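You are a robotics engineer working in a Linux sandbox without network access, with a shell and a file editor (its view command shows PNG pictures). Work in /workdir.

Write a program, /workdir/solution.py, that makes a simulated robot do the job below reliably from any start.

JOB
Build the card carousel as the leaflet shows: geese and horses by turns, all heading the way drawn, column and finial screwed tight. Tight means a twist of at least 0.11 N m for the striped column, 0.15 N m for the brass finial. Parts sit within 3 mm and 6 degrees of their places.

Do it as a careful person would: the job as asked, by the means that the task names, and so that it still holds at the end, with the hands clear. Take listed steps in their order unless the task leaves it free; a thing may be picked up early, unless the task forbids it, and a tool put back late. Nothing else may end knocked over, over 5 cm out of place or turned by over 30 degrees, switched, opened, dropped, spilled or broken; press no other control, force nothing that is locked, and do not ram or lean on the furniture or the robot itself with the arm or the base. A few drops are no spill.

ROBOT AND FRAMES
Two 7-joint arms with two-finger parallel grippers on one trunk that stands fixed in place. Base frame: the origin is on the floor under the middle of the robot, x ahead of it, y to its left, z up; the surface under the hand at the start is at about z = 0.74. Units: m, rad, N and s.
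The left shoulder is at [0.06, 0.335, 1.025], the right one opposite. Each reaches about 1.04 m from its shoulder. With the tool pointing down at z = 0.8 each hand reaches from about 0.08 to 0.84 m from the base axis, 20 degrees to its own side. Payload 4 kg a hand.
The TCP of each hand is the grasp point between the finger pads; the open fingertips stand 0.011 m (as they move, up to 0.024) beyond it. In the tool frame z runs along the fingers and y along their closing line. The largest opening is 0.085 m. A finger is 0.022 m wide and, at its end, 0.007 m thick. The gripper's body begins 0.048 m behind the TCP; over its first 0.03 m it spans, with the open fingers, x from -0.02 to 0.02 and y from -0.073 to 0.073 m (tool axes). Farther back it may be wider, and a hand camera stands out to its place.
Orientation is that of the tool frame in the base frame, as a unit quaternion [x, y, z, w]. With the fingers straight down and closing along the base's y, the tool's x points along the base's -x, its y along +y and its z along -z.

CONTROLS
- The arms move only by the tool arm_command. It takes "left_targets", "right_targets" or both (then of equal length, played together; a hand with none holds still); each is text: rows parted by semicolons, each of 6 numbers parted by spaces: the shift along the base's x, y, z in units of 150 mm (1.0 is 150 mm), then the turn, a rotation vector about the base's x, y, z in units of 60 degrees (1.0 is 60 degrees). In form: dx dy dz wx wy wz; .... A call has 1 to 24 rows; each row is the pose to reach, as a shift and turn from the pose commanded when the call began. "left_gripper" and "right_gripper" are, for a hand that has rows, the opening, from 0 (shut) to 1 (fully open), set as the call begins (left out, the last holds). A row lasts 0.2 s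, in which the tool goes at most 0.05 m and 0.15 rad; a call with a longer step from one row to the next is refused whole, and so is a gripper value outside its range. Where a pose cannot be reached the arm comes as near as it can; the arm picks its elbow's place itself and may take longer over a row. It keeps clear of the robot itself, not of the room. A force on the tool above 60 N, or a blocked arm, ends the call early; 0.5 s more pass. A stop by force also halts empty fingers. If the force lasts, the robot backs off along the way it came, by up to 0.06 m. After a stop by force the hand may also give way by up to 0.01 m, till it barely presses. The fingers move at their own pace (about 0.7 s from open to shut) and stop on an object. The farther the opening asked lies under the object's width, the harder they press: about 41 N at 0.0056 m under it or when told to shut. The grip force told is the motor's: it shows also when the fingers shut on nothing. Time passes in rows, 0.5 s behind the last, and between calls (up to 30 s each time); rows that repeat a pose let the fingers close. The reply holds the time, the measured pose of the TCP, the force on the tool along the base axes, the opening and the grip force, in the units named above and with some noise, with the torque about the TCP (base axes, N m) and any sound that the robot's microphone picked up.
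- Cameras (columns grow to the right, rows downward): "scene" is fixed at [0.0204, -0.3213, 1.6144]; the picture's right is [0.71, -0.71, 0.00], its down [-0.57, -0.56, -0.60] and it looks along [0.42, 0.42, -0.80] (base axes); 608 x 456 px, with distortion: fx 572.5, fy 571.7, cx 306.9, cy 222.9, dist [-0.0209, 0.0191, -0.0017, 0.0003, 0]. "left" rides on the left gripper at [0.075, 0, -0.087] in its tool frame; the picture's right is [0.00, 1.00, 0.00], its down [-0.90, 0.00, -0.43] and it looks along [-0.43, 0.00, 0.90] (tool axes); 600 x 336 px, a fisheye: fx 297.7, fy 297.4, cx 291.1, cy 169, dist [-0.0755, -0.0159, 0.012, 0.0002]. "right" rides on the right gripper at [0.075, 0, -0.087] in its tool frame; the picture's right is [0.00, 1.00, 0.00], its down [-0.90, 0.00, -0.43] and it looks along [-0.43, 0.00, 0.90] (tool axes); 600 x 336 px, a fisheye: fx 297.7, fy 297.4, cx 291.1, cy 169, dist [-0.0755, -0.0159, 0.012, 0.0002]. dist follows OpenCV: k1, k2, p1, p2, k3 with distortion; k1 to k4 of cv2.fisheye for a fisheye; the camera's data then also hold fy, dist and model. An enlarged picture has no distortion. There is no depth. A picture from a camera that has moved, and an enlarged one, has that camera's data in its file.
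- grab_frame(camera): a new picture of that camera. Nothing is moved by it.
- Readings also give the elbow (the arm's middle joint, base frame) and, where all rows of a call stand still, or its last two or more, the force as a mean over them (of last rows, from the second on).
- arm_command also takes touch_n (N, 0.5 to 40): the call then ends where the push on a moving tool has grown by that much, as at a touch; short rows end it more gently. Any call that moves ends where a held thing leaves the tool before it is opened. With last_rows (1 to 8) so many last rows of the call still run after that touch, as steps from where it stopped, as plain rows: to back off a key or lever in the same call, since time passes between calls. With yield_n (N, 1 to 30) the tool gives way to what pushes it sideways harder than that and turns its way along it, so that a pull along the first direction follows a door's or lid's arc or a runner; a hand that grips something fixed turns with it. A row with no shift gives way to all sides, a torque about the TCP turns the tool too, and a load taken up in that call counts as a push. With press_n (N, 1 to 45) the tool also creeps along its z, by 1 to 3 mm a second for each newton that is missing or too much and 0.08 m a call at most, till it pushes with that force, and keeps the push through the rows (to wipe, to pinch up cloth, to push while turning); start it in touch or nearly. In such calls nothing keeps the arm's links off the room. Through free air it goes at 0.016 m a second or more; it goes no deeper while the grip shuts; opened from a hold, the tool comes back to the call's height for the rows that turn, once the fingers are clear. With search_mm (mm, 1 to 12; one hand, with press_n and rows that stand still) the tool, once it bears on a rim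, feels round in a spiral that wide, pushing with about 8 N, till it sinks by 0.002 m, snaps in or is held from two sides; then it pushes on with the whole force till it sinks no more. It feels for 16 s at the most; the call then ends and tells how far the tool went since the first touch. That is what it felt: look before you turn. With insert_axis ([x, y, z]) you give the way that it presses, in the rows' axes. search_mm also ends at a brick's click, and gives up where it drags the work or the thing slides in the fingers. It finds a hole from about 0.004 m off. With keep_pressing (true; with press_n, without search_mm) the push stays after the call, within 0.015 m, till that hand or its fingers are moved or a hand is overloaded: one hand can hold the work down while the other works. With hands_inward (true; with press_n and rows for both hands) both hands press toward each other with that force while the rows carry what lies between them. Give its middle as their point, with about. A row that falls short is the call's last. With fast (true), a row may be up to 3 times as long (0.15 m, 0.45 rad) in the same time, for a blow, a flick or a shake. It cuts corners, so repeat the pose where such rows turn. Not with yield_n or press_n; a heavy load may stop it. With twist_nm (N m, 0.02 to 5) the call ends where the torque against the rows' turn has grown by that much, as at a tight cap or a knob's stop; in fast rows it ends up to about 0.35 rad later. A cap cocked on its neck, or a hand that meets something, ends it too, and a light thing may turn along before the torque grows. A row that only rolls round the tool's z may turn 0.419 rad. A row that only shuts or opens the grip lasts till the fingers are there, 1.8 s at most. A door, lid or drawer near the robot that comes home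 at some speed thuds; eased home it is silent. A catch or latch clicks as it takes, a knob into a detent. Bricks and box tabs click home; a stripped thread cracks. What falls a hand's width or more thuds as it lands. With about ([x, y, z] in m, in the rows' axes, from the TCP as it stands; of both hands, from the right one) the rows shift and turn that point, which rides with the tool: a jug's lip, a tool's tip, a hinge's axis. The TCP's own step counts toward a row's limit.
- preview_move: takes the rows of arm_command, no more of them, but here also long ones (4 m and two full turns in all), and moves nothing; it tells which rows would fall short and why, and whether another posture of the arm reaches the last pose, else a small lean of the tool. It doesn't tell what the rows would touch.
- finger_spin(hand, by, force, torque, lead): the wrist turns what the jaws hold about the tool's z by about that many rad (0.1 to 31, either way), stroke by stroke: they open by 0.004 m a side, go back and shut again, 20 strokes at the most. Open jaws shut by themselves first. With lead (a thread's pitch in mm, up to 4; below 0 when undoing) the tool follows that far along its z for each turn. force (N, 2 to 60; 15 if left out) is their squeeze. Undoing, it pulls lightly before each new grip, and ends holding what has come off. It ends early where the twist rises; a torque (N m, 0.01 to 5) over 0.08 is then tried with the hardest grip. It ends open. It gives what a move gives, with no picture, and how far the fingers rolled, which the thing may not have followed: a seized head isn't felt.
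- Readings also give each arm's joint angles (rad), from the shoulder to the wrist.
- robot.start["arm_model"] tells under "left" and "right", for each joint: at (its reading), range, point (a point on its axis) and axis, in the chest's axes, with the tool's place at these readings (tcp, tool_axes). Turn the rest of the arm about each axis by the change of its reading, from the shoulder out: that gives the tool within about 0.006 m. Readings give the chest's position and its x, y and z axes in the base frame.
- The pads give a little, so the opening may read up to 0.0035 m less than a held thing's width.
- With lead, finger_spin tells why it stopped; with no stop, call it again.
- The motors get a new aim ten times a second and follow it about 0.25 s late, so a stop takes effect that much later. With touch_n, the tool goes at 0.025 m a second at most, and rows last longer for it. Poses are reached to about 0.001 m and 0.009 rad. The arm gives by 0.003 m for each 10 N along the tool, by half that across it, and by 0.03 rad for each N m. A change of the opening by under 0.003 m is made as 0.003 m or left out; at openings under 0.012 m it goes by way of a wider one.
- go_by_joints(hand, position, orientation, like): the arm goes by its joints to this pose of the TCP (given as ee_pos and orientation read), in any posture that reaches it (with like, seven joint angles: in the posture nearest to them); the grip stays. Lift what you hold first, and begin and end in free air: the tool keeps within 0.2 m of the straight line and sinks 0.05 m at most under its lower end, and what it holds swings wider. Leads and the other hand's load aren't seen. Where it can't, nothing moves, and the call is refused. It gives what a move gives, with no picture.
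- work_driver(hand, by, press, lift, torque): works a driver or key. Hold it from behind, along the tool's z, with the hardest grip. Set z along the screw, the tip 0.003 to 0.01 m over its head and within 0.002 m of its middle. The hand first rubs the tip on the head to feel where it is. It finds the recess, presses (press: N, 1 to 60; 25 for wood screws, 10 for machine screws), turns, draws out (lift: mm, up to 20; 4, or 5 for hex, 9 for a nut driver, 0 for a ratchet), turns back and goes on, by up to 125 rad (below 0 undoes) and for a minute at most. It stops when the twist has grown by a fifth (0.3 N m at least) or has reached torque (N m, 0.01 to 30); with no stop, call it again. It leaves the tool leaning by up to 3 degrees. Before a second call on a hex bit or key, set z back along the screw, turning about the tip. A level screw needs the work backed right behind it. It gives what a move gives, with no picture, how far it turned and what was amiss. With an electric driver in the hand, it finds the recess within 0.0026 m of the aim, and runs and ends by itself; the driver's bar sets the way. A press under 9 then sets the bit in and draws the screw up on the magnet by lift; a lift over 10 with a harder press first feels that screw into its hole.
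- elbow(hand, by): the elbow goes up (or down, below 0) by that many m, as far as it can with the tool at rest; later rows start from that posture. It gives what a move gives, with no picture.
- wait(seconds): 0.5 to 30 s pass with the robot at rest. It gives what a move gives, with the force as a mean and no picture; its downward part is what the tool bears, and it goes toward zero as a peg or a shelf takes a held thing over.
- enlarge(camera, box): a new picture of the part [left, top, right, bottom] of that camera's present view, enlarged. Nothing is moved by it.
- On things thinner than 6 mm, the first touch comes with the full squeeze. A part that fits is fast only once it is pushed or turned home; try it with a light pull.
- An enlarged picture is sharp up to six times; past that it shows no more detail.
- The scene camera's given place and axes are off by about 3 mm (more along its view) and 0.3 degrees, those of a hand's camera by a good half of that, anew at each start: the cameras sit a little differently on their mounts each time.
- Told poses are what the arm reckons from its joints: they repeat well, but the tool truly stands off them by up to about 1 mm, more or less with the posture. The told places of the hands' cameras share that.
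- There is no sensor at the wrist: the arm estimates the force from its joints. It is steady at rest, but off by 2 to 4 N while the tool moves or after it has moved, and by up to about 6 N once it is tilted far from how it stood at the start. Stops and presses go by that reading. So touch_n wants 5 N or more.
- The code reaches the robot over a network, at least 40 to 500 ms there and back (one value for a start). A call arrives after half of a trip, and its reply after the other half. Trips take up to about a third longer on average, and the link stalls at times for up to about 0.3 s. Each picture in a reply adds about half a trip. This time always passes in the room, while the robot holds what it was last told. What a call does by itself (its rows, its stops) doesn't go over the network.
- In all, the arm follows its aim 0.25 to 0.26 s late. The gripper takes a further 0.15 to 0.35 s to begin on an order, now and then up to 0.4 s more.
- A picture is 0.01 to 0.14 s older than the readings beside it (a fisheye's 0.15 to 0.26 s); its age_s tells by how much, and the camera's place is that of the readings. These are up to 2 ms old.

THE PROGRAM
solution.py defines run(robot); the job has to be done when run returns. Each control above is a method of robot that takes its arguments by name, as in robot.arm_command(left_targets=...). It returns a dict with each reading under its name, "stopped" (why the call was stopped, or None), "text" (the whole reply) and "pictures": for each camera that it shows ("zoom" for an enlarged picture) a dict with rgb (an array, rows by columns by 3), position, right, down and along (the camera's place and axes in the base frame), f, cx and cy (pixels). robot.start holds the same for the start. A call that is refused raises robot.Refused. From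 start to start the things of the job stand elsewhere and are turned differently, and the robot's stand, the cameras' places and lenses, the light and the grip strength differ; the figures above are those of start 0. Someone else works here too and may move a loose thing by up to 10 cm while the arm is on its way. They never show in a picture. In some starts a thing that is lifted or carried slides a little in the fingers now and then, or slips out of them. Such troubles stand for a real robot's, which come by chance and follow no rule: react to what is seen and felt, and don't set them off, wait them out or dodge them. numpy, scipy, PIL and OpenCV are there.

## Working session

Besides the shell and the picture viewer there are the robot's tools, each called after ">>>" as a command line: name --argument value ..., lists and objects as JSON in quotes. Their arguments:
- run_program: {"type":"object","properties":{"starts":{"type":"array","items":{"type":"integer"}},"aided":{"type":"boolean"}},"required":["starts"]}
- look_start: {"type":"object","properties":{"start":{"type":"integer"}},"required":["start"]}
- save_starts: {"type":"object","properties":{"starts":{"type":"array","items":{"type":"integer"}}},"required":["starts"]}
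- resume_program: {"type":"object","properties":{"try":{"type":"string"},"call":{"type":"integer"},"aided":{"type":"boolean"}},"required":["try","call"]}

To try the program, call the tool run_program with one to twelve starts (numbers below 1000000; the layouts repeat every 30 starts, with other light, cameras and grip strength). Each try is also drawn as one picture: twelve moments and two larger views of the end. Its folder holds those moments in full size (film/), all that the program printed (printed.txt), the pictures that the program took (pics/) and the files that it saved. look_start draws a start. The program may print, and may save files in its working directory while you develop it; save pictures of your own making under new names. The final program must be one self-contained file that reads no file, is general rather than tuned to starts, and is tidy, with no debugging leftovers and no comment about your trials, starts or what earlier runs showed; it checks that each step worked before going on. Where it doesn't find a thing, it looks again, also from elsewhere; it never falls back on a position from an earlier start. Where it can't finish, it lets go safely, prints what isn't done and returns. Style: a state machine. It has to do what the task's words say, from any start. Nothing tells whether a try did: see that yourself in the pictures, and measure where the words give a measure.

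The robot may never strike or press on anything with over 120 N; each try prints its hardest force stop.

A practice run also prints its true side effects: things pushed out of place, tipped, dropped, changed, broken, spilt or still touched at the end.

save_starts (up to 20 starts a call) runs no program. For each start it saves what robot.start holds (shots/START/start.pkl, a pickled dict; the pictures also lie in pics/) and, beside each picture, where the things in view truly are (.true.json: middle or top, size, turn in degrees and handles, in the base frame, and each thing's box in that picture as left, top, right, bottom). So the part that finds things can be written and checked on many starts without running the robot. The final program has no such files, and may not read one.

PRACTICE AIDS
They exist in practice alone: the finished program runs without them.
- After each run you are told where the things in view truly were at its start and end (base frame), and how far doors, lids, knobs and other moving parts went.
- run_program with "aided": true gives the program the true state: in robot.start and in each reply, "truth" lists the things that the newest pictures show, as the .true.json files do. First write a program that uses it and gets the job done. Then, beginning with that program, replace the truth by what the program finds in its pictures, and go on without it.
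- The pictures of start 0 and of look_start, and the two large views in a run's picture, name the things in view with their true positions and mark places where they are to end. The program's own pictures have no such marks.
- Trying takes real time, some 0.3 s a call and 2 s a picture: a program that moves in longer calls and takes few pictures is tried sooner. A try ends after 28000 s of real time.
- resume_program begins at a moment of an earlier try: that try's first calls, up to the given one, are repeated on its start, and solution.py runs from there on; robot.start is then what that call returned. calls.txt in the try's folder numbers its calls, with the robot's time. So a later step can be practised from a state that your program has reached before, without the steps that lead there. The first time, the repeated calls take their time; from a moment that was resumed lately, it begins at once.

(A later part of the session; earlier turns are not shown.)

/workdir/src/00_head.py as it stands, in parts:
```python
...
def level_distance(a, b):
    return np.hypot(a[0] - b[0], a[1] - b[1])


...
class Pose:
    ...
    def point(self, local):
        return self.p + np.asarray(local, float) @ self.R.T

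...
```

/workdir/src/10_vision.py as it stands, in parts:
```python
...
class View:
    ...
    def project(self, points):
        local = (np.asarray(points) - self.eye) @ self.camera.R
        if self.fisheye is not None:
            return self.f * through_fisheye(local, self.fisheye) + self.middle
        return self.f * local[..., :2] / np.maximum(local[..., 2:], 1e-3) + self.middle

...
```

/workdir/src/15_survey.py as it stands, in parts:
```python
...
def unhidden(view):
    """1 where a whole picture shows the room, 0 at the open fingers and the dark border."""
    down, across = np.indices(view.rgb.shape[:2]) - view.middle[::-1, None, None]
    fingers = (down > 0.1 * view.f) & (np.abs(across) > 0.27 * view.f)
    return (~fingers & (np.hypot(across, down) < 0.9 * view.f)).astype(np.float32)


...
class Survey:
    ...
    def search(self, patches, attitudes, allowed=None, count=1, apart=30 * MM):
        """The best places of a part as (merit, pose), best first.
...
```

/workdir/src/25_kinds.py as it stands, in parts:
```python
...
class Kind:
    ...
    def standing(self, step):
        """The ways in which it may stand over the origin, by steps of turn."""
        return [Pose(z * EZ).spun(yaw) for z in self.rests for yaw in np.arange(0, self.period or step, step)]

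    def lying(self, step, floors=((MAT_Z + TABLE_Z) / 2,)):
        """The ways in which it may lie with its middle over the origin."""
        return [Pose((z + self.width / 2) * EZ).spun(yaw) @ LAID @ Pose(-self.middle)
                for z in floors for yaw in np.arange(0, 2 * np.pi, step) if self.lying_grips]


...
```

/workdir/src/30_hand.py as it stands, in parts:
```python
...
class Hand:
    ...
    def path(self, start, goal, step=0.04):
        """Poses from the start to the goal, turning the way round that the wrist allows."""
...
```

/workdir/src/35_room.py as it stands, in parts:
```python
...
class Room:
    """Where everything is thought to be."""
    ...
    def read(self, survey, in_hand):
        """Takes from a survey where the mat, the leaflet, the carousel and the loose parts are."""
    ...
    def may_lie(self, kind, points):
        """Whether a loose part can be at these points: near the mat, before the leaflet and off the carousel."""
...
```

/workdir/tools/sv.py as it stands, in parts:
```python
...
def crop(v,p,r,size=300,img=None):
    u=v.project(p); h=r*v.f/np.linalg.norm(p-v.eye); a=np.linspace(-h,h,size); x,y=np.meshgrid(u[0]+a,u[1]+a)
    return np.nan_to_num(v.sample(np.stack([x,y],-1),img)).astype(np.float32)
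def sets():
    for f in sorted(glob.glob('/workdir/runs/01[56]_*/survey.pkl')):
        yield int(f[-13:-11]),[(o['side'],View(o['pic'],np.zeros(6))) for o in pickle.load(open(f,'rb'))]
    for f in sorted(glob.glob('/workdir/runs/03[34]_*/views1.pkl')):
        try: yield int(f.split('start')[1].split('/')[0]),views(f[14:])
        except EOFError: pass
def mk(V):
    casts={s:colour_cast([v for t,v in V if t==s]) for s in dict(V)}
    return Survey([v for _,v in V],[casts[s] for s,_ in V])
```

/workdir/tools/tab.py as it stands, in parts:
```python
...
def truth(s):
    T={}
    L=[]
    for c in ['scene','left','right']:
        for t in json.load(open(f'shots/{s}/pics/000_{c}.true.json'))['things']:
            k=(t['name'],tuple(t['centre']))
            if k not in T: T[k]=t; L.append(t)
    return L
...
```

```bash
cd /workdir && cat src/50_job.py
```

```text
# ---------------------------------------------------------------- the job

class State(Enum):
    SURVEY = auto()
    CALIBRATE = auto()
    PICK = auto()
    RELAY = auto()
    MOUNT = auto()
    SCREW = auto()
    CHECK = auto()
    RECOVER = auto()
    FINISH = auto()
    DONE = auto()


SURVEY_STATIONS = [(0.42, 0.17, 0), (0.42, 0.17, -25), (0.58, 0.17, -30), (0.50, 0.36, -25)]  # x, |y|, tilt
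PROBES = millimetres((0, 0), (0, 0), (1.8, 0), (-1.8, 0), (0, 1.3), (0, -1.3), (3.5, 0), (-3.5, 0))
HOVER = 25 * MM
STROKE, SNUG, PRESS = 190 * DEG, 8 * DEG, 6.0
TROUBLES_PER_STEP = 6


class Job:
    def __init__(self, robot):
        self.link = Link(robot)
        self.hands = [Hand(self.link, side) for side in ("left", "right")]
        self.room = Room()
        self.planner = Planner(self.room)
        self.calibrated = False
        self.surveys = 0
        self.views = []   # of the last survey, each with the hand that took it
        self.step = 0
        self.part = None  # the part of this step, once it is chosen
        self.load = None
        self.troubles = Counter()
        self.state = State.SURVEY

    def run(self):
        while self.state is not State.DONE:
            try:
                self.state = getattr(self, self.state.name.lower())()
            except Trouble as trouble:
                print(f"{self.state.name}, step {self.step + 1}: {trouble}")
                self.troubles[self.step] += 1
                self.state = State.RECOVER if self.troubles[self.step] < TROUBLES_PER_STEP else State.FINISH

    # ------------------------------------------------------------ states

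    def survey(self):
        """Looks over the whole table."""
        self.views = self.overlook()
        self.read_views()
        return State.CALIBRATE if not self.calibrated else self.pending()

    def calibrate(self):
        """Looks at the base from all sides, to learn how each camera sits on its hand."""
        base = self.room.parts[0]
        for hand in self.hands:
            views, poses = [], []
            around = bearing(base.pose.p - SHOULDER[hand.side]) + hand.sense * degrees(40, 321, 56)
            for yaw, tilts in zip(around, 3 * [(0, -15), (25, 12, 0)]):
                choice = self.planner.viewpoint([hand], base.pose.point(BASE_HEIGHT * EZ), 0.05,
                                                yaws=yaw + degrees(-20, 21, 10), tilts=tilts)
                if choice:
                    self.travel(hand, choice[2])
                    views.append(hand.look(base.pose.point(BASE_HEIGHT * EZ), BASE_RADIUS + 12 * MM))
                    pose = slide(views[-1], base_shape, [base.pose], MM, millimetres((9, 0, 0), (0, 9, 0), (0, 0, 3)))
                    poses.append(fit(views[-1], base_shape, pose, [3 * MM] * 3 + [0.3 * DEG] * 2 + [0])[0])
            if len(views) < 3:
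                raise Trouble(f"the {hand.side} hand cannot look at the base from enough sides")
            self.room.move_carousel(Pose(at_height(hand.calibrate(views, base_shape, poses, MAT_Z).p, 0)))
        self.calibrated = True
        self.room.mat, self.room.holders = None, []
        self.read_views()
        return State.PICK

    def pick(self):
        """Finds the next part, and takes it with a grip that also suits its seat."""
        kind = STEPS[self.step]
        seen = [part for part in self.room.loose(kind) if part.pose]
        if not seen:
            raise Trouble(f"no loose {kind.name} is in sight")
        part = self.part = min(seen, key=lambda part: level_distance(part.pose.p, self.room.carousel.p))
        self.observe(part)
        direct = not part.lying and self.planner.transfer(self.hands, part, self.room.seats(kind))
        plan = direct or self.planner.transfer(self.hands, part, self.planner.way_stations(self.hands, part))
        if not plan:
            raise Trouble(f"no hand can get at the {kind.name}")
        _, hand, grip = plan
        self.reach_for(hand, part, grip)
        self.take_hold(hand, grip)
        self.load = Load(hand, part, grip, part.pose)
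        self.load.place_at(part.pose.shifted(self.centring(hand, part)))
        self.rise(hand, HOVER, 4 * MM)
        return State.MOUNT if direct else State.RELAY

    def relay(self):
        """Sets the part down on the mat so that the next grip is a better one."""
        self.set_down(self.choose_place(self.planner.way_stations(self.hands, self.part)))
        return State.PICK

    def mount(self):
        """Puts the part in the hand onto the carousel."""
        hand, part, kind, room = self.load.hand, self.part, self.part.kind, self.room
        seat = room.carousel.inverse() @ self.choose_place(room.seats(kind))
        mouth, rest = (Pose(at_height(seat.p, z), seat.R) for z in (kind.mouth, kind.seat + kind.thread))
        self.sight(mouth)
        self.travel(hand, room.carousel @ mouth.shifted(HOVER * EZ) @ self.load.grip.tool)
        for along, across in PROBES:
            self.measure_foot(mouth) if kind.foot else self.measure_load()
            self.line_up(room.carousel @ mouth @ Pose([along, across, 0]))
            foot = self.lower_to(rest.p[2], kind in FIGURES)
            if foot.p[2] < (kind.mouth + rest.p[2]) / 2:
                room.add_to_carousel(part, room.carousel @ rest)
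                self.let_go()
                return State.SCREW if kind.twist else State.CHECK
            # The foot bears on the rim, which tells its true height.
            self.load.place_at(Pose(at_height(foot.p, kind.mouth), foot.R))
            self.rise(hand, HOVER, 4 * MM)
        raise Trouble(f"the {kind.name} does not go into its seat")

    def screw(self):
        """Turns the part clockwise, stroke by stroke, until it is tight."""
        part, kind = self.part, self.part.kind

        def effort(hand, grip):
            stroke = [(part.pose @ grip.tool).turned(-angle * EZ, part.pose.p) for angle in np.linspace(0, STROKE + SNUG, 9)]
            return hand.effort(Pose.stack(stroke + [stroke[0].shifted(0.08 * EZ)])).max()

        choice = cheapest([(0.0, hand, grip) for hand in self.hands for grip in kind.grips], effort)
        if not choice:
            raise Trouble(f"no hand can turn the {kind.name}")
        _, hand, grip = choice
        self.reach_for(hand, part, grip)
        start, twists = part.pose @ grip.tool, [0.0]
        for _ in range(16):
            twists.append(self.stroke(hand, grip, running_free=twists[-1] < 0.07))
            if twists[-1] > 2 * kind.twist + 0.05 or min(twists[-2:]) > kind.twist + 0.02:
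                part.pose = Pose(at_height(part.pose.p, kind.seat), part.pose.R)
                self.clear_of(hand, part)
                return State.CHECK
            hand.roll((start.yaw - hand.pose.yaw + 10 * DEG) % (2 * np.pi) - 10 * DEG, 0.4)
            hand.move(start)
        raise Trouble(f"the {kind.name} does not get tight")

    def check(self):
        """Looks whether the part sits in its place."""
        part, kind = self.part, self.part.kind
        hand = self.go_and_see(part)
        self.locate_carousel(hand.look(at_height(self.room.carousel.p, self.room.widest().seat + 10 * MM), CANOPY_RADIUS + 15 * MM))
        due = part.pose
        view = hand.look(part.middle, kind.size + 8 * MM)
        leans = [due.turned(a * due.R[:, 0], due.point(5 * MM * EZ)) for a in degrees(-4, 5, 1)] if kind.foot else [due]
        pose = slide(view, kind.shape, leans, 0.5 * MM, (2 * MM * EX, 2 * MM * EY))
        pose, support = fit(view, kind.shape, pose, [MM, MM, 0, DEG, DEG, 2 * DEG if kind.period else 0])
        if support < 0.35 or np.linalg.norm(pose.p - due.p) > 3 * MM or pose.lean > 6 * DEG:
            raise Trouble(f"the {kind.name} does not sit in its place")
        self.step, self.part = self.step + 1, None
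        return State.PICK if self.step < len(STEPS) else State.FINISH

    def recover(self):
        """Frees the hands and looks at everything anew."""
        if self.load and not self.holds(self.load.hand, self.load.grip):
            self.load = None
        for hand in self.hands:
            if not (self.load and self.load.hand is hand) and hand.pose.p[2] < 1.0:
                hand.grip(max(hand.width, STEPS[self.step].grips[0].opening))
            self.rise(hand, min(0.1, 1.05 - hand.pose.p[2]))
        return State.SURVEY

    def finish(self):
        """Gives back what is still held, clears the hands and tells what is not done."""
        for action in (lambda: self.load and self.set_down(self.load.source), *(lambda h=h: self.park(h) for h in self.hands)):
            try:
                action()
            except Trouble as trouble:
                print(f"while clearing the hands: {trouble}")
        undone = [kind.name for kind in STEPS[self.step:]]
        print("Not done: " + ", ".join(undone) if undone else "The carousel is built.")
        return State.DONE

    def pending(self):
        """The state in which the present step goes on."""
        if self.load:
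            return State.RELAY if self.load.source.lean > 45 * DEG else State.MOUNT
        if self.part and self.part.mounted:
            return State.SCREW if self.part.kind.twist else State.CHECK
        return State.PICK

    # ------------------------------------------------------------ moving

    def park(self, hand):
        if np.linalg.norm(hand.pose.p - hand.rest.p) > 10 * MM:
            for pose in self.planner.route(hand, self.load, hand.rest):
                hand.move(pose)

    def travel(self, hand, goal):
        self.park(self.hands[hand is self.hands[0]])
        for pose in self.planner.route(hand, self.load, goal):
            hand.move(pose)

    @staticmethod
    def rise(hand, height, step=0.02):
        stopped = height > 0 and hand.shift(height * EZ, step)
        if stopped:
            raise Trouble(f"the {hand.side} hand was stopped on its way up: {stopped}")

    def clear_of(self, hand, part):
        self.rise(hand, part.top + HOVER - hand.pose.point(hand_surface(hand.width))[:, 2].min(), 0.012)

    def reach_for(self, hand, part, grip):
        """Brings the open fingers round the part, after a last look from above."""
        lowest = (part.pose @ grip.tool).point(np.concatenate(finger_surfaces(grip.opening)))[:, 2].min()
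        self.travel(hand, (part.pose @ grip.tool).shifted((part.top + HOVER - lowest) * EZ))
        hand.grip(grip.opening)
        self.measure(hand.look(part.middle, part.kind.size + 12 * MM), part, [part.pose], 5 * MM, bool(part.kind.foot))
        goal = part.pose @ grip.tool
        hand.move(goal.shifted((part.top + 6 * MM - lowest) * EZ))
        if hand.shift(goal.p - hand.pose.p, 4 * MM, touch_n=10):
            raise Trouble(f"the fingers met something on their way down to the {part.kind.name}")

    @staticmethod
    def holds(hand, grip):
        return max(grip.width - 4 * MM, 1.5 * MM) < hand.width < grip.width + 3 * MM

    def take_hold(self, hand, grip):
        hand.grip(0.0)
        if not self.holds(hand, grip):
            raise Trouble(f"the fingers did not close on the {self.part.kind.name}")

    @staticmethod
    def centring(hand, part):
        """How the fingers shift a part as they draw it into their middle."""
        closing = hand.pose.R[:, 1]
        return dot(hand.pose.p - part.middle, closing) * closing

    def choose_place(self, places):
        choice = places and self.planner.place(self.load.hand, self.part, self.load.grip, places)
        if not choice:
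            raise Trouble(f"the hand can reach no place for the {self.part.kind.name}")
        return choice[1]

    def line_up(self, mouth):
        """Brings the load's foot down to just above this pose, correcting its way as it goes."""
        hand = self.load.hand
        for _ in range(7):
            foot = self.load.pose(hand.glance().tool)
            off, height = at_height(mouth.p - foot.p, 0), foot.p[2] - mouth.p[2]
            if height < 4.5 * MM and np.linalg.norm(off) < 0.6 * MM:
                return
            askew = turn_vector(mouth.R @ foot.R.T)
            askew = askew if np.linalg.norm(askew) > 0.7 * DEG else np.zeros(3)
            move = off + ((2.5 if 4.5 * MM < height < 12 * MM else 8) * MM - height) * EZ
            row = np.append(move - np.cross(askew, foot.p - hand.pose.p), askew)
            if hand.send([row * k / 4 for k in (1, 2, 3, 4, 4)], touch_n=9):
                return

    def lower_to(self, z, lightly=False):
        """Lowers the load's foot to this height, or until it bears on something; returns the load's pose.

        Lightly, it ends a hair above that height: a push off the axis would rock the deck.
        """
        aim = z + (0.6 if lightly else -4) * MM
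        for force in (6, 8):
            self.load.hand.shift((aim - self.load.pose().p[2]) * EZ, 1.3 * MM, touch_n=force)
            if not self.holds(self.load.hand, self.load.grip):
                raise Trouble(f"the {self.part.kind.name} has left the fingers")
            if self.load.pose().p[2] < z + 2 * MM:
                break
        return self.load.pose()

    def stroke(self, hand, grip, running_free):
        """Grips, turns clockwise and lets go; returns the twist that the fingers bore at the end.

        Pressing down keeps the base from turning along. A stop by twist turns the hand back a little,
        so a short slow turn follows it. A part that no longer runs free gets only that short turn.
        """
        self.take_hold(hand, grip)
        if not running_free or hand.roll(-STROKE, 0.16, press_n=PRESS, twist_nm=0.25):
            hand.roll(-SNUG, 0.04, press_n=PRESS)
        loaded = hand.reading("ft_torque")[2]
        hand.grip(grip.opening)
        return loaded - hand.reading("ft_torque")[2]

    def let_go(self):
        load, self.load = self.load, None
        load.hand.grip(load.grip.opening)
        self.clear_of(load.hand, load.part)

    def set_down(self, place):
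        hand = self.load.hand
        self.travel(hand, place.shifted(HOVER * EZ) @ self.load.grip.tool)
        self.measure_load()
        hand.move(place.shifted(8 * MM * EZ) @ self.load.grip.tool)
        self.lower_to(place.p[2])
        self.load.part.pose = place
        self.let_go()

    # ------------------------------------------------------------ looking

    def overlook(self):
        """Whole pictures of the table from the free hands; each survey takes them from other places."""
        free = [hand for hand in self.hands if not (self.load and self.load.hand is hand)]
        elsewhere = 0.04 * min(self.surveys, 1) * heading(2.4 * self.surveys)
        self.surveys += 1
        views = []
        for hand in free:
            hand.grip(FULL_OPENING)
            sides = (hand.sense,) if len(free) == 2 else (hand.sense, -0.5 * hand.sense)
            for x, y, tilt in [(x, side * y, tilt) for side in sides for x, y, tilt in SURVEY_STATIONS]:
                poses = [Pose(elsewhere + [x, y, 1.12], tool_axes(np.pi + a, tilt * DEG)) @ Pose(-CAMERA.p)
                         for a in degrees(-60, 61, 15)]
                choice = cheapest([(0.01 * abs(k - 4) ** 2, pose) for k, pose in enumerate(poses)], hand.effort)
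                if choice:
                    self.travel(hand, choice[1])
                    views.append((hand, hand.glance()))
        return views

    def read_views(self):
        casts = {hand: colour_cast([view for other, view in self.views if other is hand]) for hand in dict(self.views)}
        for hand, view in self.views:
            view.set_mount(hand.mount_error)
        survey = Survey([view for _, view in self.views], [casts[hand] for hand, _ in self.views])
        self.room.read(survey, self.load and self.load.part)

    def go_and_see(self, part):
        """Brings a hand to where it has a good view of the part."""
        choice = self.planner.viewpoint(self.hands, part.middle, part.kind.size, part)
        if not choice:
            raise Trouble(f"no hand can look at the {part.kind.name}")
        _, hand, pose = choice
        self.travel(hand, pose)
        return hand

    def observe(self, part):
        """Measures a part that the survey has spotted."""
        kind, middle = part.kind, at_height(part.middle, 0)
        view = self.go_and_see(part).look(part.middle, kind.size + 20 * MM)
        attitudes = kind.lying(4 * DEG, (MAT_Z, TABLE_Z)) if part.lying else kind.standing(kind.period / 45 or 1)
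        self.measure(view, part, [pose.shifted(middle) for pose in attitudes], 10 * MM)

    def measure(self, view, part, guesses, span, edge_on=False):
        """Fits a part to the picture, within the span about one of the guesses.

        Of a flat part that is seen edge on, only the place and heading of its plane are measured.
        """
        kind = part.kind
        spans = [span * part.pose.R[:, 1]] if edge_on else [span * EX, span * EY]
        pose = slide(view, kind.shape, guesses, span / 7, spans)
        if kind.period:
            turns = [pose.spun(a) for a in degrees(-6, 7, 1.5)]
            pose = slide(view, kind.shape, turns, 0.4 * MM, [1.6 * MM * unit(way) for way in spans])
        if edge_on:
            frame, freedom = pose, [0, 3 * MM, 0, 0.5 * DEG, 0, 2 * DEG]
        elif part.lying:
            frame = Pose(pose.point(kind.middle)).spun(bearing(pose.R[:, 2]))
            freedom = [3 * MM] * 3 + [0, 4 * DEG, 4 * DEG]
        else:
            lean = 1.5 * DEG if kind is FLAG else 0.0
            frame, freedom = Pose(pose.p), [3 * MM, 3 * MM, 0, lean, lean, 4 * DEG if kind.period else 0]
        pose, support = fit(view, kind.shape, pose, freedom, frame)
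        if support < 0.45:
            raise Trouble(f"the {kind.name} is not where it was seen")
        part.pose = pose

    def locate_carousel(self, view):
        """Measures where the carousel stands and how its deck is turned."""
        shape, pose = self.room.carousel_shape(), self.room.carousel
        slots_shown = self.room.widest() is DECK
        pose = slide(view, shape, [pose], MM, (9 * MM * EX, 9 * MM * EY))
        if slots_shown:
            pose = slide(view, shape, [pose.spun(a) for a in degrees(-29, 30, 1)], MM, (MM * EX, MM * EY))
        pose, support = fit(view, shape, pose, [2 * MM, 2 * MM, 0, 0, 0, 2 * DEG if slots_shown else 0])
        if support < 0.25:
            raise Trouble("the carousel is not where it was seen")
        self.room.move_carousel(pose)

    def sight(self, mouth):
        """Looks past the load at the carousel; mouth is where the load must go in, in the carousel's frame."""
        hand, kind, room = self.load.hand, self.part.kind, self.room
        centre = at_height(room.carousel.p, kind.mouth)
        choice = self.planner.sighting(self.load, (room.carousel @ mouth @ self.load.grip.tool).R, centre)
        if not choice:
            raise Trouble(f"the carousel cannot be seen past the {kind.name}")
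        self.travel(hand, choice[1])
        self.locate_carousel(self.look_past_load(centre, CANOPY_RADIUS + 15 * MM))
        if kind not in FIGURES:
            self.measure_mouth(self.look_past_load(room.carousel.point(mouth.p), 20 * MM), mouth)

    def look_past_load(self, point, radius):
        view = self.load.hand.look(point, radius)
        view.blind(self.load.pose(view.tool).point(self.part.kind.surface))
        return view

    def measure_mouth(self, view, mouth):
        """Corrects the carousel's place by the shaft's tip, hole or slot that the load must meet."""
        socket, due = self.part.kind.socket, self.room.carousel @ mouth
        guess = slide(view, socket, [due], 0.4 * MM, (1.6 * MM * EX, 1.6 * MM * EY))
        pose, support = fit(view, socket, guess, [MM, MM, 0, 0, 0, 0])
        if support > 0.5:
            self.room.move_carousel(self.room.carousel.shifted(pose.p - due.p))

    def measure_foot(self, mouth):
        """Measures the foot of a slim load and the mouth below it, in one picture."""
        kind = self.part.kind
        view = self.load.hand.look(self.load.pose().p - 8 * MM * EZ, 25 * MM)
        self.measure_mouth(view, mouth)
        guess = self.load.pose(view.tool)
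        along, across = guess.R[:, 0], guess.R[:, 1]
        pose = slide(view, kind.foot, [guess], 0.25 * MM, (12 * MM * along, 2.5 * MM * across), kind.beyond_foot)
        self.fit_load(view, kind.foot, pose, [0.5 * MM, 0.5 * MM, 0, 0, 0, 0], pose)

    def measure_load(self):
        """Measures how the load sits in the fingers."""
        kind = self.part.kind
        view = self.load.hand.look(self.load.pose().point(kind.middle), kind.size + 10 * MM)
        x, _, z = view.tool.R.T
        pose = slide(view, kind.shape, [self.load.pose(view.tool)], MM, (4 * MM * x, 8 * MM * z))
        self.fit_load(view, kind.shape, pose, [3 * MM, 0.4 * MM, MM, 0.3 * DEG, 2 * DEG, 0], view.tool)

    def fit_load(self, view, shape, guess, freedom, frame):
        pose, support = fit(view, shape, guess, freedom, frame)
        if support < 0.3:
            raise Trouble(f"the {self.part.kind.name} is not seen in the fingers")
        self.load.place_at(pose, view.tool)


def run(robot):
    Job(robot).run()
```

```bash
cd /workdir && cat tools/devhook.py tools/sol.sh tools/lg.sh tools/st.sh tools/sv.py tools/raw.py tools/ed.py tools/build.sh; cat solution.py; ls runs | tail -30; du -sh runs; free -m
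```

```text
# development wrapper: logs, overlays, resume.  solution.py = "import devhook; run=devhook.run"
import sys,os,pickle,time,glob,io
sys.path.insert(0,'/workdir/tools')
import lib
from lib import *
np.set_printoptions(precision=1,suppress=True,linewidth=200)
KINDS={k.name:k for k in [BASE]+STEPS}
G=dict(n=0,calls=0,job=None,truth={},t0=time.time(),pics=True,stop=None)
def log(*a):
    with open('log.txt','a') as f: print('[%d %.0fs]'%(G['calls'],time.time()-G['t0']),*a,file=f)
class P(pickle.Pickler):
    def persistent_id(s,o):
        if isinstance(o,Kind): return ('kind',o.name)
        if G['job'] is not None and o is G['job'].link.robot: return ('robot',0)
class U(pickle.Unpickler):
    def persistent_load(s,i): return KINDS[i[1]] if i[0]=='kind' else s.robot
def load(path,robot=None):
    u=U(open(path,'rb')); u.robot=robot; return u.load()
def dump(o,path): P(open(path,'wb')).dump(o)
def draw(v,shape,pose,name):
    im=np.nan_to_num(getattr(v,'raw',v.rgb)).astype(float); im[np.isnan(v.rgb[...,0])]*=[.6,.6,1.5]
    im=(255*(im.clip(0,255)/255)**.75).astype(np.uint8)[...,::-1].copy()
    if shape is not None:
        for u in v.project(seen_outline(shape,pose,v)[:,0]): cv2.circle(im,tuple(int(x) for x in np.round(u*8).clip(-1e5,1e5)),9,(255,0,255),-1,cv2.LINE_AA,3)
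    cv2.imwrite(name+'.jpg',im,[1,88])
def install():
    fit0,call0,view0,slide0=lib.fit,Link.call,View.__init__,lib.slide
    def vinit(s,*a): view0(s,*a); s.raw=s.rgb.astype(np.uint8)
    def slide(view,shape,poses,*a,**k):
        p=slide0(view,shape,poses,*a,**k); G.setdefault('first',min(poses,key=lambda q:turn_between(q,p)+np.linalg.norm(q.p-p.p))); return p
    def fit(view,shape,pose,freedom,frame=None):
        p,s=fit0(view,shape,pose,freedom,frame); G['n']+=1; j=G['job']; who=sys._getframe(1).f_code.co_name.replace('fit_load','load')
        f=G.pop('first',pose)
        kind=STEPS[min(j.step,len(STEPS)-1)].name; name='f%03d_%s_%s'%(G['n'],kind,who)
        log('  ',name,'sup %.2f'%s,'p',p.p*1000,'d',(p.p-f.p)*1000,'loc',(p.p-f.p)@f.R*1000,'rot',turn_vector(p.R@f.R.T)/DEG)
        if G['pics']:
            draw(view,shape,p,name); v=View.__new__(View); v.__dict__.update(view.__dict__); v.nan=np.packbits(np.isnan(v.rgb[...,0])); v.rgb=None; v.raw=cv2.imencode('.png',v.raw)[1]
            pickle.dump((v,f,p),open(name+'.pkl','wb'))
        return p,s
    def call(s,control,**a):
        G['calls']+=1; r=call0(s,control,**a)
        G['last']=r.get('truth') or G.get('last',[])
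        for t in r.get('truth') or []: G['truth'].setdefault(t['name'],[]).append((G['calls'],t))
        side='left' if 'left_targets' in a else 'right' if 'right_targets' in a else None
        opts={k:v for k,v in a.items() if 'targets' not in k}
        extra=[l for l in r['text'].split('\n') if l and not l.startswith(('t:','left_','right_','chest','left joints','right joints'))] if side else []
        if side and (opts or r['stopped'] or extra):
            log('     ',side[0],opts,'p',np.array(r[side+'_ee_pos'])*1000,'F',np.array(r[side+'_ft_force']),'Tz %.2f'%r[side+'_ft_torque'][2],'w %.1f g %.0f'%(r[side+'_width']*1000,r[side+'_grasp_force']),(r['stopped'] or '')[:90],[e[:100] for e in extra if not e.startswith('stopped')] or '',[(t['name'][-6:],t['yaw']) for t in r.get('truth') or [] if t['name'][-4:] in('nial','base','lumn')] if G['job'].state is State.SCREW else '')
        if control=='grab_frame' and G['job'].load:
            j=G['job']; h=j.load.hand; v=View(r['pictures'][a['camera']],h.mount_error)
            log('      glance foot',(j.load.pose(v.tool).p*1000).round(2).tolist())
        return r
    lib.fit,Link.call,View.__init__,lib.slide=fit,call,vinit,slide
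    for st in State:
        if st is State.DONE: continue
        def wrapped(s,f=getattr(Job,st.name.lower()),st=st):
            log('==',st.name,STEPS[min(s.step,len(STEPS)-1)].name,s.step,'t=%.0f'%s.link.readings['t'])
            if st in (State.PICK,State.FINISH) and s.step and G['truth']:
                log('   truth',[(t['name'][9:12],round(t['centre'][2]*1000),t['tilt']) for t in G['last'] if t['name'][9:12] in('goo','hor','dec') and level_distance(t['centre'],s.room.carousel.p)<.07])
            if G['stop'] and G['stop'](s): return State.DONE
            views=s.__dict__.get('views'); s.views=None if s.calibrated else views; rd=s.link.readings; s.link.readings=None
            dump(s,'state_%03d.pkl'%G['calls']); s.views=views; s.link.readings=rd
            try: return f(s)
            except Trouble as t: log('!! TROUBLE',t); raise
        setattr(Job,st.name.lower(),wrapped)
    rv=Job.read_views
    def read_views(s):
        if G['pics']: pickle.dump([(h.side,v.raw,{k:x for k,x in v.__dict__.items() if k not in('rgb','raw')}) for h,v in s.views],open('views%d.pkl'%s.surveys,'wb'))
        if s.troubles:
            T={(t['name'],tuple(t['centre'])):t for L in G['truth'].values() for c,t in L if c>G['calls']-26}; pickle.dump(list(T.values()),open('truth%d.pkl'%s.surveys,'wb'))
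            log('   TRUTH',[(t['centre'],t['yaw'],t['tilt']) for t in T.values() if t['name'].endswith(STEPS[s.step].name)])
        rv(s); log('   mat',s.room.mat.p*1000,round(s.room.mat.yaw/DEG),'leaflet',s.room.leaflet.p*1000,round(s.room.leaflet.yaw/DEG),'; '.join('%s %s'%(p.kind.name,(p.middle*1000).round() if p.pose else None) for p in s.room.parts if not p.mounted or p.kind is BASE))
    Job.read_views=read_views
    tr=Planner.transfer
    def transfer(s,hands,part,places):
        r=tr(s,hands,part,places)
        if r: t=part.pose@r[2].tool; log('   plan %.2f w%.0f'%(r[0],r[2].width*1000),r[1].side,'z',t.R[:,2].round(2).tolist(),'x',t.R[:,0].round(2).tolist())
        return r
    Planner.transfer=transfer
install()
def make(robot,state=None):
    G.update(n=0,calls=0,truth={},t0=time.time())
    if state:
        job=load(state,robot); job.link.readings=robot.start; G['calls']=int(state[-7:-4])
    else: job=Job(robot)
    G['job']=job
    if 't' not in robot.start: job.link.call('wait',seconds=0.5)
    return job
def run(robot,state=None): make(robot,state).run()
def unpack(path):
    v,f,p=pickle.load(open(path,'rb')); v.raw=cv2.imdecode(v.raw,1); v.rgb=v.raw.astype(np.float32)
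    v.rgb[np.unpackbits(v.nan)[:v.rgb[...,0].size].reshape(v.rgb.shape[:2])>0]=np.nan; return v,f,p
#!/bin/bash
# sol.sh [state.pkl] [stop expr] [statement on job j]  -> dev stub
cd /workdir; bash tools/build.sh
S=${1:+\'/workdir/runs/$1\'}
cat > solution.py <<F
import sys; sys.path.insert(0,'/workdir/tools')
import devhook
from lib import *
def run(robot):
    devhook.G['stop']=lambda j: ${2:-sum(j.troubles.values())>0}
    j=devhook.make(robot,${S:-None})
    ${3:-pass}
    j.run()
F
#!/bin/bash
# lg.sh run [from-line] : short log
grep -v "^$" /workdir/runs/$1*/log.txt | sed -e 's/  */ /g; s/\[ /[/g; s/stopped in row/STOP row/; s/_gripper//; s/\([0-9]\.[0-9][0-9][0-9]\)[0-9]*/\1/g' | tail -n +${2:-1} | cut -c1-${3:-200}
#!/bin/bash
# st.sh RUN : one block per start: troubles and last state
cd /workdir/runs
for r in $(ls -d $1* | sort -V); do echo "$r: $(grep '==' $r/log.txt | tail -1) | $(grep ' truth ' $r/log.txt | tail -1 | grep -o ', [0-9]*)' | tr -d ',) ' | tr '\n' ' ')"; grep -E '!!|TRUTH|DROP' $r/log.txt | sed 's/; the commanded.*//; s/stopped in row//; s/  */ /g; s/^/    /' | cut -c1-${2:-200}; done
# load saved survey views
from raw import *
import pickle
def views(path):
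    out=[]
    for side,raw,d in pickle.load(open(glob.glob('/workdir/runs/'+path)[0],'rb')):
        v=View.__new__(View); v.__dict__.update(d); v.raw=raw; v.rgb=raw.astype(np.float32); out.append((side,v))
    return out
def survey(path):
    V=views(path); casts={s:colour_cast([v for t,v in V if t==s]) for s in dict(V)}
    return Survey([v for _,v in V],[casts[s] for s,_ in V])
def crop(v,p,r,size=300,img=None):
    u=v.project(p); h=r*v.f/np.linalg.norm(p-v.eye); a=np.linspace(-h,h,size); x,y=np.meshgrid(u[0]+a,u[1]+a)
    return np.nan_to_num(v.sample(np.stack([x,y],-1),img)).astype(np.float32)
def sets():
    for f in sorted(glob.glob('/workdir/runs/01[56]_*/survey.pkl')):
        yield int(f[-13:-11]),[(o['side'],View(o['pic'],np.zeros(6))) for o in pickle.load(open(f,'rb'))]
    for f in sorted(glob.glob('/workdir/runs/03[34]_*/views1.pkl')):
        try: yield int(f.split('start')[1].split('/')[0]),views(f[14:])
        except EOFError: pass
def mk(V):
    casts={s:colour_cast([v for t,v in V if t==s]) for s in dict(V)}
    return Survey([v for _,v in V],[casts[s] for s,_ in V])
# plain (unhooked) copy of the library + helpers
import sys,importlib.util; sys.path.insert(0,'/workdir/tools')
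import devhook,glob
from lib import *
sp=importlib.util.spec_from_file_location('l2','/workdir/tools/lib.py'); l2=importlib.util.module_from_spec(sp); sys.modules['l2']=l2; sp.loader.exec_module(l2)
fit,slide=l2.fit,l2.slide
def get(pat): return devhook.unpack(sorted(glob.glob('/workdir/runs/'+pat+'*.pkl'))[0])
def plane(v,pose,xr,zr,y,s=10,outline=None):
    x,z=np.meshgrid(np.arange(xr[0],xr[1],1/s),np.arange(zr[1],zr[0],-1/s))
    im=np.nan_to_num(v.sample(v.project(pose.point(np.stack([x,0*x+y,z],-1)*MM)),v.raw.astype(np.float32)))
    im=(255*(im/255)**.75).astype(np.uint8)[...,::-1].copy()
    for c in outline or []:
        cv2.polylines(im,[np.round(np.stack([(c[:,0]/MM-xr[0])*s,(zr[1]-c[:,2]/MM)*s],1)).astype(np.int32)],False,(255,0,255),1,cv2.LINE_AA)
    for k in range(int(zr[0])//10*10,int(zr[1]),10): cv2.putText(im,str(k),(0,int((zr[1]-k)*s)),0,.4,(0,0,255)); cv2.line(im,(0,int((zr[1]-k)*s)),(30,int((zr[1]-k)*s)),(0,0,255))
    return im
def sub(p,*pairs):
    p='/workdir/src/'+p if '/' not in p else p
    s=open(p).read()
    for a,b in zip(pairs[::2],pairs[1::2]):
        assert a in s,(p,a); s=s.replace(a,b)
    open(p,'w').write(s)
#!/bin/bash
# build.sh -> lib.py (all of src/)
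cd /workdir; cat src/*.py > tools/lib.py; python3 -c "import sys; sys.path.insert(0,'tools'); import lib"
import sys; sys.path.insert(0,'/workdir/tools')
import devhook
from lib import *
def run(robot):
    devhook.G['stop']=lambda j: j.troubles and j.state not in (State.RECOVER,State.SURVEY)
    j=devhook.make(robot,None)
    pass
    j.run()
018_start7
019_start13
020_start13
021_start13
022_start13
023_start13
024_start13
025_start13
026_start13
027_start13
028_start13
029_start13
030_start13
031_start13
032_start13
033_start0
033_start3
033_start7
034_start1
034_start10
034_start11
034_start14
034_start15
034_start2
034_start25
034_start26
034_start28
034_start3
034_start4
034_start8
1.8G	runs
               total        used        free      shared  buff/cache   available
Mem:            3984         336        3278          13         592        3648
Swap:              0           0           0
```

```bash
cd /workdir && cat tools/tab.py; bash tools/build.sh; cat > /tmp/t1.py <<'E'
import sys; sys.path.insert(0,'/workdir/tools')
import tab
T=tab.truth(4)
for t in (T if isinstance(T,list) else T.values()): print(t)
E
python3 /tmp/t1.py | cut -c1-300
```

```text
import json,pickle,glob,numpy as np,cv2
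def truth(s):
    T={}
    L=[]
    for c in ['scene','left','right']:
        for t in json.load(open(f'shots/{s}/pics/000_{c}.true.json'))['things']:
            k=(t['name'],tuple(t['centre']))
            if k not in T: T[k]=t; L.append(t)
    return L
if __name__=='__main__':
  for s in range(30):
    d=pickle.load(open(f'shots/{s}/start.pkl','rb'))
    print('==',s,d['pictures']['scene']['position'],d['left_ee_pos'],d['right_ee_pos'],d['chest position'])
    L=truth(s)
    print('  '+'; '.join(f"{t['name'].replace('carousel ','')[:12]} {t['centre'][0]:.3f},{t['centre'][1]:.3f},{t['centre'][2]:.3f} y{t['yaw']:.0f}" for t in sorted(L,key=lambda t:t['name']) if any(w in t['name'] for w in ['carousel','striped','finial','washer','pennant'])))
{'name': 'carousel base', 'centre': [0.461, -0.117, 0.78], 'size': [0.152, 0.152, 0.063], 'yaw': -89.0, 'tilt': 0, 'foot_top_z': [0.749, 0.812], 'box': [286, 219, 359, 270]}
{'name': 'plastic washer', 'centre': [0.294, 0.015, 0.759], 'size': [0.032, 0.032, 0.004], 'yaw': -89.0, 'tilt': 0, 'foot_top_z': [0.757, 0.761], 'box': [372, 301, 390, 316]}
{'name': 'carousel deck', 'centre': [0.322, 0.136, 0.762], 'size': [0.14, 0.14, 0.026], 'yaw': -89.0, 'tilt': 0, 'foot_top_z': [0.749, 0.775], 'box': [300, 321, 387, 396]}
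{'name': 'carousel goose', 'centre': [0.439, -0.272, 0.801], 'size': [0.046, 0.003, 0.102], 'yaw': -89.0, 'tilt': 0, 'foot_top_z': [0.75, 0.852], 'box': [354, 172, 360, 210]}
{'name': 'carousel horse', 'centre': [0.441, -0.347, 0.801], 'size': [0.046, 0.003, 0.102], 'yaw': -89.0, 'tilt': 0, 'foot_top_z': [0.75, 0.852], 'box': [363, 158, 369, 194]}
{'name': 'carousel goose', 'centre': [0.522, -0.421, 0.801], 'size': [0.046, 0.003, 0.102], 'yaw': -89.0, 'tilt': 0, 'foot_top_z': [0.75, 0.852], 'box': [342, 140, 349, 174]}
{'name': 'carousel horse', 'centre': [0.519, -0.271, 0.801], 'size': [0.046, 0.003, 0.102], 'yaw': -89.0, 'tilt': 0, 'foot_top_z': [0.75, 0.852], 'box': [320, 166, 329, 202]}
{'name': 'carousel goose', 'centre': [0.521, -0.346, 0.801], 'size': [0.046, 0.003, 0.102], 'yaw': -89.0, 'tilt': 0, 'foot_top_z': [0.75, 0.852], 'box': [331, 152, 339, 187]}
{'name': 'carousel horse', 'centre': [0.442, -0.422, 0.801], 'size': [0.046, 0.003, 0.102], 'yaw': -89.0, 'tilt': 0, 'foot_top_z': [0.75, 0.852], 'box': [371, 145, 378, 180]}
{'name': 'striped canopy', 'centre': [0.483, 0.149, 0.773], 'size': [0.156, 0.156, 0.048], 'yaw': -89.0, 'tilt': 0, 'foot_top_z': [0.749, 0.797], 'box': [206, 297, 298, 371]}
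{'name': 'pennant flag', 'centre': [0.331, -0.372, 0.777], 'size': [0.028, 0.005, 0.057], 'yaw': -89.0, 'tilt': 2, 'foot_top_z': [0.748, 0.806], 'box': [409, 181, 414, 198]}
{'name': 'striped column', 'centre': [0.602, 0.048, 0.756], 'size': [0.03, 0.03, 0.131], 'yaw': 10.0, 'tilt': 96, 'foot_top_z': [0.73, 0.782], 'box': [213, 254, 233, 302]}
{'name': 'brass finial', 'centre': [0.388, -0.226, 0.762], 'size': [0.024, 0.024, 0.027], 'yaw': 82.0, 'tilt': 0, 'foot_top_z': [0.749, 0.776], 'box': [365, 215, 376, 230]}
{'name': 'tree layer', 'centre': [0.526, -0.665, 0.799], 'size': [0.14, 0.002, 0.1], 'yaw': -90.0, 'tilt': 2, 'foot_top_z': [0.749, 0.849], 'box': [362, 99, 380, 147]}
{'name': 'scalloped mount', 'centre': [0.574, -0.665, 0.799], 'size': [0.14, 0.002, 0.1], 'yaw': -90.0, 'tilt': 2, 'foot_top_z': [0.749, 0.849], 'box': [347, 96, 365, 144]}
{'name': 'battery light bar', 'centre': [0.479, -0.665, 0.757], 'size': [0.139, 0.016, 0.016], 'yaw': -90.0, 'tilt': 0, 'foot_top_z': [0.749, 0.765], 'box': [377, 127, 394, 150]}
```

```bash
cd /workdir && cat > tools/tsv.py <<'E'
# check survey templates against truth: true merit vs best false
import sys; sys.path.insert(0,'/workdir/tools')
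from sv import *
import tab,os
os.chdir('/workdir')
def true_of(n,name): return [t for t in tab.truth(n%30) if t['name'].endswith(name) and t['name'].split()[0] in('carousel','plastic','striped','brass','pennant')]
def one(arg):
    n,V=arg
    S=mk(V); R=Room(); t0=time.time(); R.read(S,None); out='%2d %.1fs'%(n,time.time()-t0)
    for kind in [BASE]+list(dict.fromkeys(STEPS)):
        T=true_of(n,kind.name)
        found=S.search(kind.patches,kind.standing(10*DEG)+kind.lying(8*DEG),(lambda p:R.may_lie(kind,p)) if kind is not BASE else R.on_mat,len(T)+1)
        good=[(m,min(level_distance(p.point(kind.middle),t['centre']) for t in T)) for m,p in found]
        g=[m for m,d in good if d<.022]; b=[m for m,d in good if d>=.022]
        out+=' | %s %s/%.2f e%.0f'%(kind.name[:3],('%.2f'%min(g) if len(g)>=len(T) else 'MISS'),max(b+[0]),1000*max([d for m,d in good if d<.022]+[0]))
    return out
import time
if __name__=='__main__':
    for a in sets(): print(one(a),flush=True)
E
timeout 570 python3 tools/tsv.py
```

```text
30 3.1s | bas 0.67/0.07 e3 | was 0.85/0.49 e2 | dec 0.88/0.50 e4 | col 0.81/0.45 e2 | goo 0.36/0.20 e4 | hor 0.23/0.03 e4 | can 0.97/0.07 e6 | fin 0.78/0.51 e0 | fla 0.40/0.02 e9
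31 2.8s | bas 0.68/0.15 e2 | was 0.75/0.54 e1 | dec 0.83/0.50 e8 | col 0.75/0.44 e6 | goo 0.25/0.19 e4 | hor 0.26/0.09 e5 | can 0.97/0.08 e3 | fin 0.83/0.39 e1 | fla 0.61/0.29 e10
32 3.4s | bas 0.73/0.13 e5 | was 0.91/0.14 e2 | dec 0.98/0.51 e1 | col 0.83/0.59 e6 | goo 0.43/0.23 e4 | hor 0.39/0.08 e11 | can 0.99/0.17 e2 | fin 0.67/0.57 e4 | fla MISS/0.02 e0
33 3.1s | bas 0.82/0.06 e2 | was 0.89/0.17 e2 | dec 0.76/0.47 e4 | col 0.81/0.59 e2 | goo 0.46/0.21 e4 | hor 0.26/0.06 e5 | can 0.99/0.16 e3 | fin 0.75/0.67 e1 | fla 0.52/0.02 e10
34 2.9s | bas 0.68/0.15 e3 | was 0.94/0.14 e3 | dec 1.00/0.43 e3 | col 0.80/0.77 e1 | goo 0.42/0.25 e2 | hor 0.40/0.08 e8 | can 0.99/0.15 e2 | fin 0.90/0.54 e3 | fla MISS/0.02 e0
35 2.9s | bas 0.68/0.07 e1 | was 0.90/0.13 e3 | dec 0.85/0.47 e3 | col 0.77/0.65 e13 | goo 0.41/0.17 e4 | hor 0.24/0.03 e3 | can 0.99/0.18 e2 | fin 0.92/0.40 e1 | fla 0.09/0.02 e9
36 2.9s | bas 0.66/0.13 e1 | was 0.94/0.14 e2 | dec 0.89/0.48 e4 | col 0.84/0.53 e19 | goo 0.46/0.29 e3 | hor 0.32/0.09 e3 | can 0.99/0.13 e1 | fin 0.74/0.57 e3 | fla 0.41/0.02 e6
37 3.0s | bas 0.79/0.16 e3 | was 0.96/0.12 e1 | dec 1.00/0.52 e2 | col 0.81/0.54 e6 | goo 0.43/0.31 e1 | hor 0.38/0.12 e1 | can 0.99/0.18 e4 | fin 0.99/0.59 e3 | fla 0.05/0.02 e5
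38 3.0s | bas 0.88/0.08 e2 | was 0.93/0.19 e1 | dec 0.98/0.51 e1 | col 0.77/0.55 e4 | goo 0.44/0.16 e4 | hor 0.33/0.08 e3 | can 0.99/0.15 e2 | fin 0.76/0.49 e3 | fla 0.35/0.02 e10
39 3.1s | bas 0.85/0.23 e2 | was 0.91/0.39 e1 | dec 0.94/0.44 e4 | col 0.87/0.59 e3 | goo 0.40/0.19 e4 | hor 0.19/0.07 e2 | can 0.99/0.15 e4 | fin 0.83/0.40 e1 | fla 0.32/0.02 e10
40 3.0s | bas 0.85/0.08 e2 | was 0.89/0.11 e3 | dec 0.96/0.55 e1 | col 0.92/0.63 e2 | goo 0.38/0.18 e3 | hor 0.30/0.06 e3 | can 0.99/0.18 e2 | fin 0.90/0.57 e0 | fla 0.39/0.02 e8
41 3.1s | bas 0.80/0.08 e2 | was 0.89/0.13 e3 | dec 0.76/0.57 e4 | col 0.79/0.62 e4 | goo 0.43/0.19 e4 | hor 0.44/0.06 e3 | can 0.99/0.14 e4 | fin 0.93/0.50 e1 | fla 0.02/0.02 e10
42 3.0s | bas 0.83/0.08 e1 | was 0.92/0.15 e1 | dec 0.68/0.46 e1 | col 0.84/0.56 e4 | goo 0.36/0.22 e3 | hor 0.28/0.05 e4 | can 0.99/0.08 e2 | fin 0.94/0.45 e1 | fla 0.64/0.02 e11
43 2.7s | bas 0.27/0.06 e1 | was 0.68/0.13 e1 | dec 0.64/0.46 e6 | col 0.68/0.54 e4 | goo 0.43/0.30 e2 | hor 0.33/0.08 e4 | can 0.97/0.08 e6 | fin 0.84/0.48 e2 | fla MISS/0.02 e0
 0 3.1s | bas 0.80/0.08 e1 | was 0.91/0.14 e2 | dec 0.74/0.48 e2 | col 0.76/0.65 e2 | goo 0.37/0.11 e2 | hor 0.06/0.00 e18 | can 0.99/0.18 e2 | fin 0.90/0.83 e2 | fla 0.67/0.02 e12
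 3 3.1s | bas 0.79/0.09 e2 | was 0.94/0.14 e4 | dec 0.74/0.45 e2 | col 0.72/0.46 e6 | goo 0.36/0.14 e6 | hor 0.15/0.03 e4 | can 0.97/0.16 e6 | fin 0.90/0.43 e3 | fla 0.61/0.02 e8
 7 3.1s | bas 0.66/0.08 e1 | was 0.68/0.15 e2 | dec 0.77/0.55 e1 | col 0.79/0.43 e5 | goo 0.47/0.16 e1 | hor 0.36/0.08 e3 | can 0.99/0.14 e4 | fin 0.99/0.75 e2 | fla 0.43/0.07 e10
 1 3.2s | bas 0.75/0.10 e1 | was 0.89/0.09 e1 | dec 0.87/0.48 e4 | col 0.83/0.52 e4 | goo 0.45/0.15 e1 | hor 0.31/0.06 e1 | can 0.99/0.10 e1 | fin 0.89/0.56 e1 | fla 0.46/0.04 e10
10 3.1s | bas 0.76/0.08 e1 | was 0.87/0.12 e2 | dec 0.94/0.50 e1 | col 0.74/0.58 e0 | goo 0.38/0.32 e3 | hor 0.37/0.06 e4 | can 0.98/0.15 e4 | fin 0.90/0.57 e0 | fla 0.44/0.02 e11
11 3.1s | bas 0.63/0.08 e2 | was 0.88/0.13 e1 | dec 0.83/0.50 e1 | col 0.69/0.47 e5 | goo 0.39/0.15 e4 | hor 0.18/0.04 e2 | can 0.98/0.13 e2 | fin 0.91/0.57 e1 | fla 0.22/0.02 e6
14 3.4s | bas 0.73/0.08 e5 | was 0.95/0.11 e4 | dec 0.84/0.45 e4 | col 0.77/0.48 e4 | goo 0.49/0.16 e4 | hor 0.41/0.03 e4 | can 0.97/0.09 e6 | fin 0.92/0.47 e2 | fla 0.54/0.02 e9
15 3.6s | bas 0.71/0.09 e1 | was 0.89/0.11 e1 | dec 0.94/0.46 e2 | col 0.77/0.58 e5 | goo 0.33/0.23 e3 | hor 0.18/0.04 e6 | can 0.98/0.20 e1 | fin 0.88/0.49 e1 | fla 0.24/0.02 e6
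 2 3.2s | bas 0.75/0.08 e2 | was 0.87/0.13 e2 | dec 0.93/0.42 e2 | col 0.71/0.45 e4 | goo 0.36/0.18 e5 | hor 0.15/0.08 e3 | can 0.99/0.14 e4 | fin 0.88/0.60 e4 | fla 0.66/0.02 e9
25 3.7s | bas 0.81/0.09 e3 | was 0.82/0.15 e1 | dec 0.96/0.53 e3 | col 0.62/0.46 e4 | goo 0.46/0.16 e5 | hor 0.39/0.06 e4 | can 0.97/0.15 e2 | fin 0.95/0.53 e1 | fla 0.31/0.02 e9
26 3.4s | bas 0.84/0.11 e2 | was 0.88/0.11 e2 | dec 0.90/0.43 e1 | col 0.56/0.00 e20 | goo 0.58/0.30 e3 | hor 0.37/0.07 e3 | can 0.98/0.14 e2 | fin 0.96/0.50 e2 | fla 0.39/0.04 e6
28 3.3s | bas 0.60/0.08 e0 | was 0.91/0.10 e1 | dec 0.72/0.50 e1 | col 0.78/0.45 e4 | goo 0.44/0.16 e3 | hor 0.29/0.05 e2 | can 0.99/0.08 e3 | fin 0.88/0.50 e1 | fla 0.16/0.02 e5
 3 3.2s | bas 0.79/0.08 e2 | was 0.93/0.15 e4 | dec 0.75/0.44 e2 | col 0.72/0.46 e4 | goo 0.35/0.13 e6 | hor 0.16/0.03 e3 | can 0.98/0.16 e4 | fin 0.90/0.42 e3 | fla 0.56/0.02 e8
 4 3.2s | bas 0.73/0.14 e4 | was 0.85/0.34 e1 | dec 0.99/0.44 e3 | col 0.70/0.60 e8 | goo 0.33/0.14 e5 | hor 0.15/0.06 e4 | can 0.97/0.19 e3 | fin 0.87/0.64 e1 | fla 0.65/0.04 e11
 8 3.2s | bas 0.78/0.08 e0 | was 0.88/0.10 e1 | dec 0.92/0.49 e1 | col 0.73/0.59 e5 | goo 0.40/0.16 e4 | hor 0.30/0.07 e4 | can 0.98/0.19 e3 | fin 0.76/0.58 e1 | fla 0.37/0.04 e4
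```

```bash
cd /workdir && cat > /tmp/t2.py <<'E'
import sys; sys.path.insert(0,'/workdir/tools')
from tsv import *
name=sys.argv[1]; want=[int(x) for x in sys.argv[2].split(',')]; r=float(sys.argv[3])
rows=[]
for n,V in sets():
    if n not in want: continue
    want.remove(n)
    T=true_of(n,name)[int(sys.argv[4]) if len(sys.argv)>4 else 0]; p=np.array(T['centre'])
    row=[]
    for s,v in V:
        u=v.project(p)
        if 0<u[0]<600 and 0<u[1]<336 and unhidden(v)[int(u[1]),int(u[0])]: row.append(crop(v,p,r,240))
    row=(row+[np.zeros((240,240,3))]*5)[:5]
    rows.append(np.hstack(row))
cv2.imwrite('/workdir/out/a.png',(255*(np.vstack(rows)/255)**.8).astype(np.uint8)[...,::-1])
E
python3 /tmp/t2.py flag 32,34,43,41 0.04
```

```text
(no output)
```

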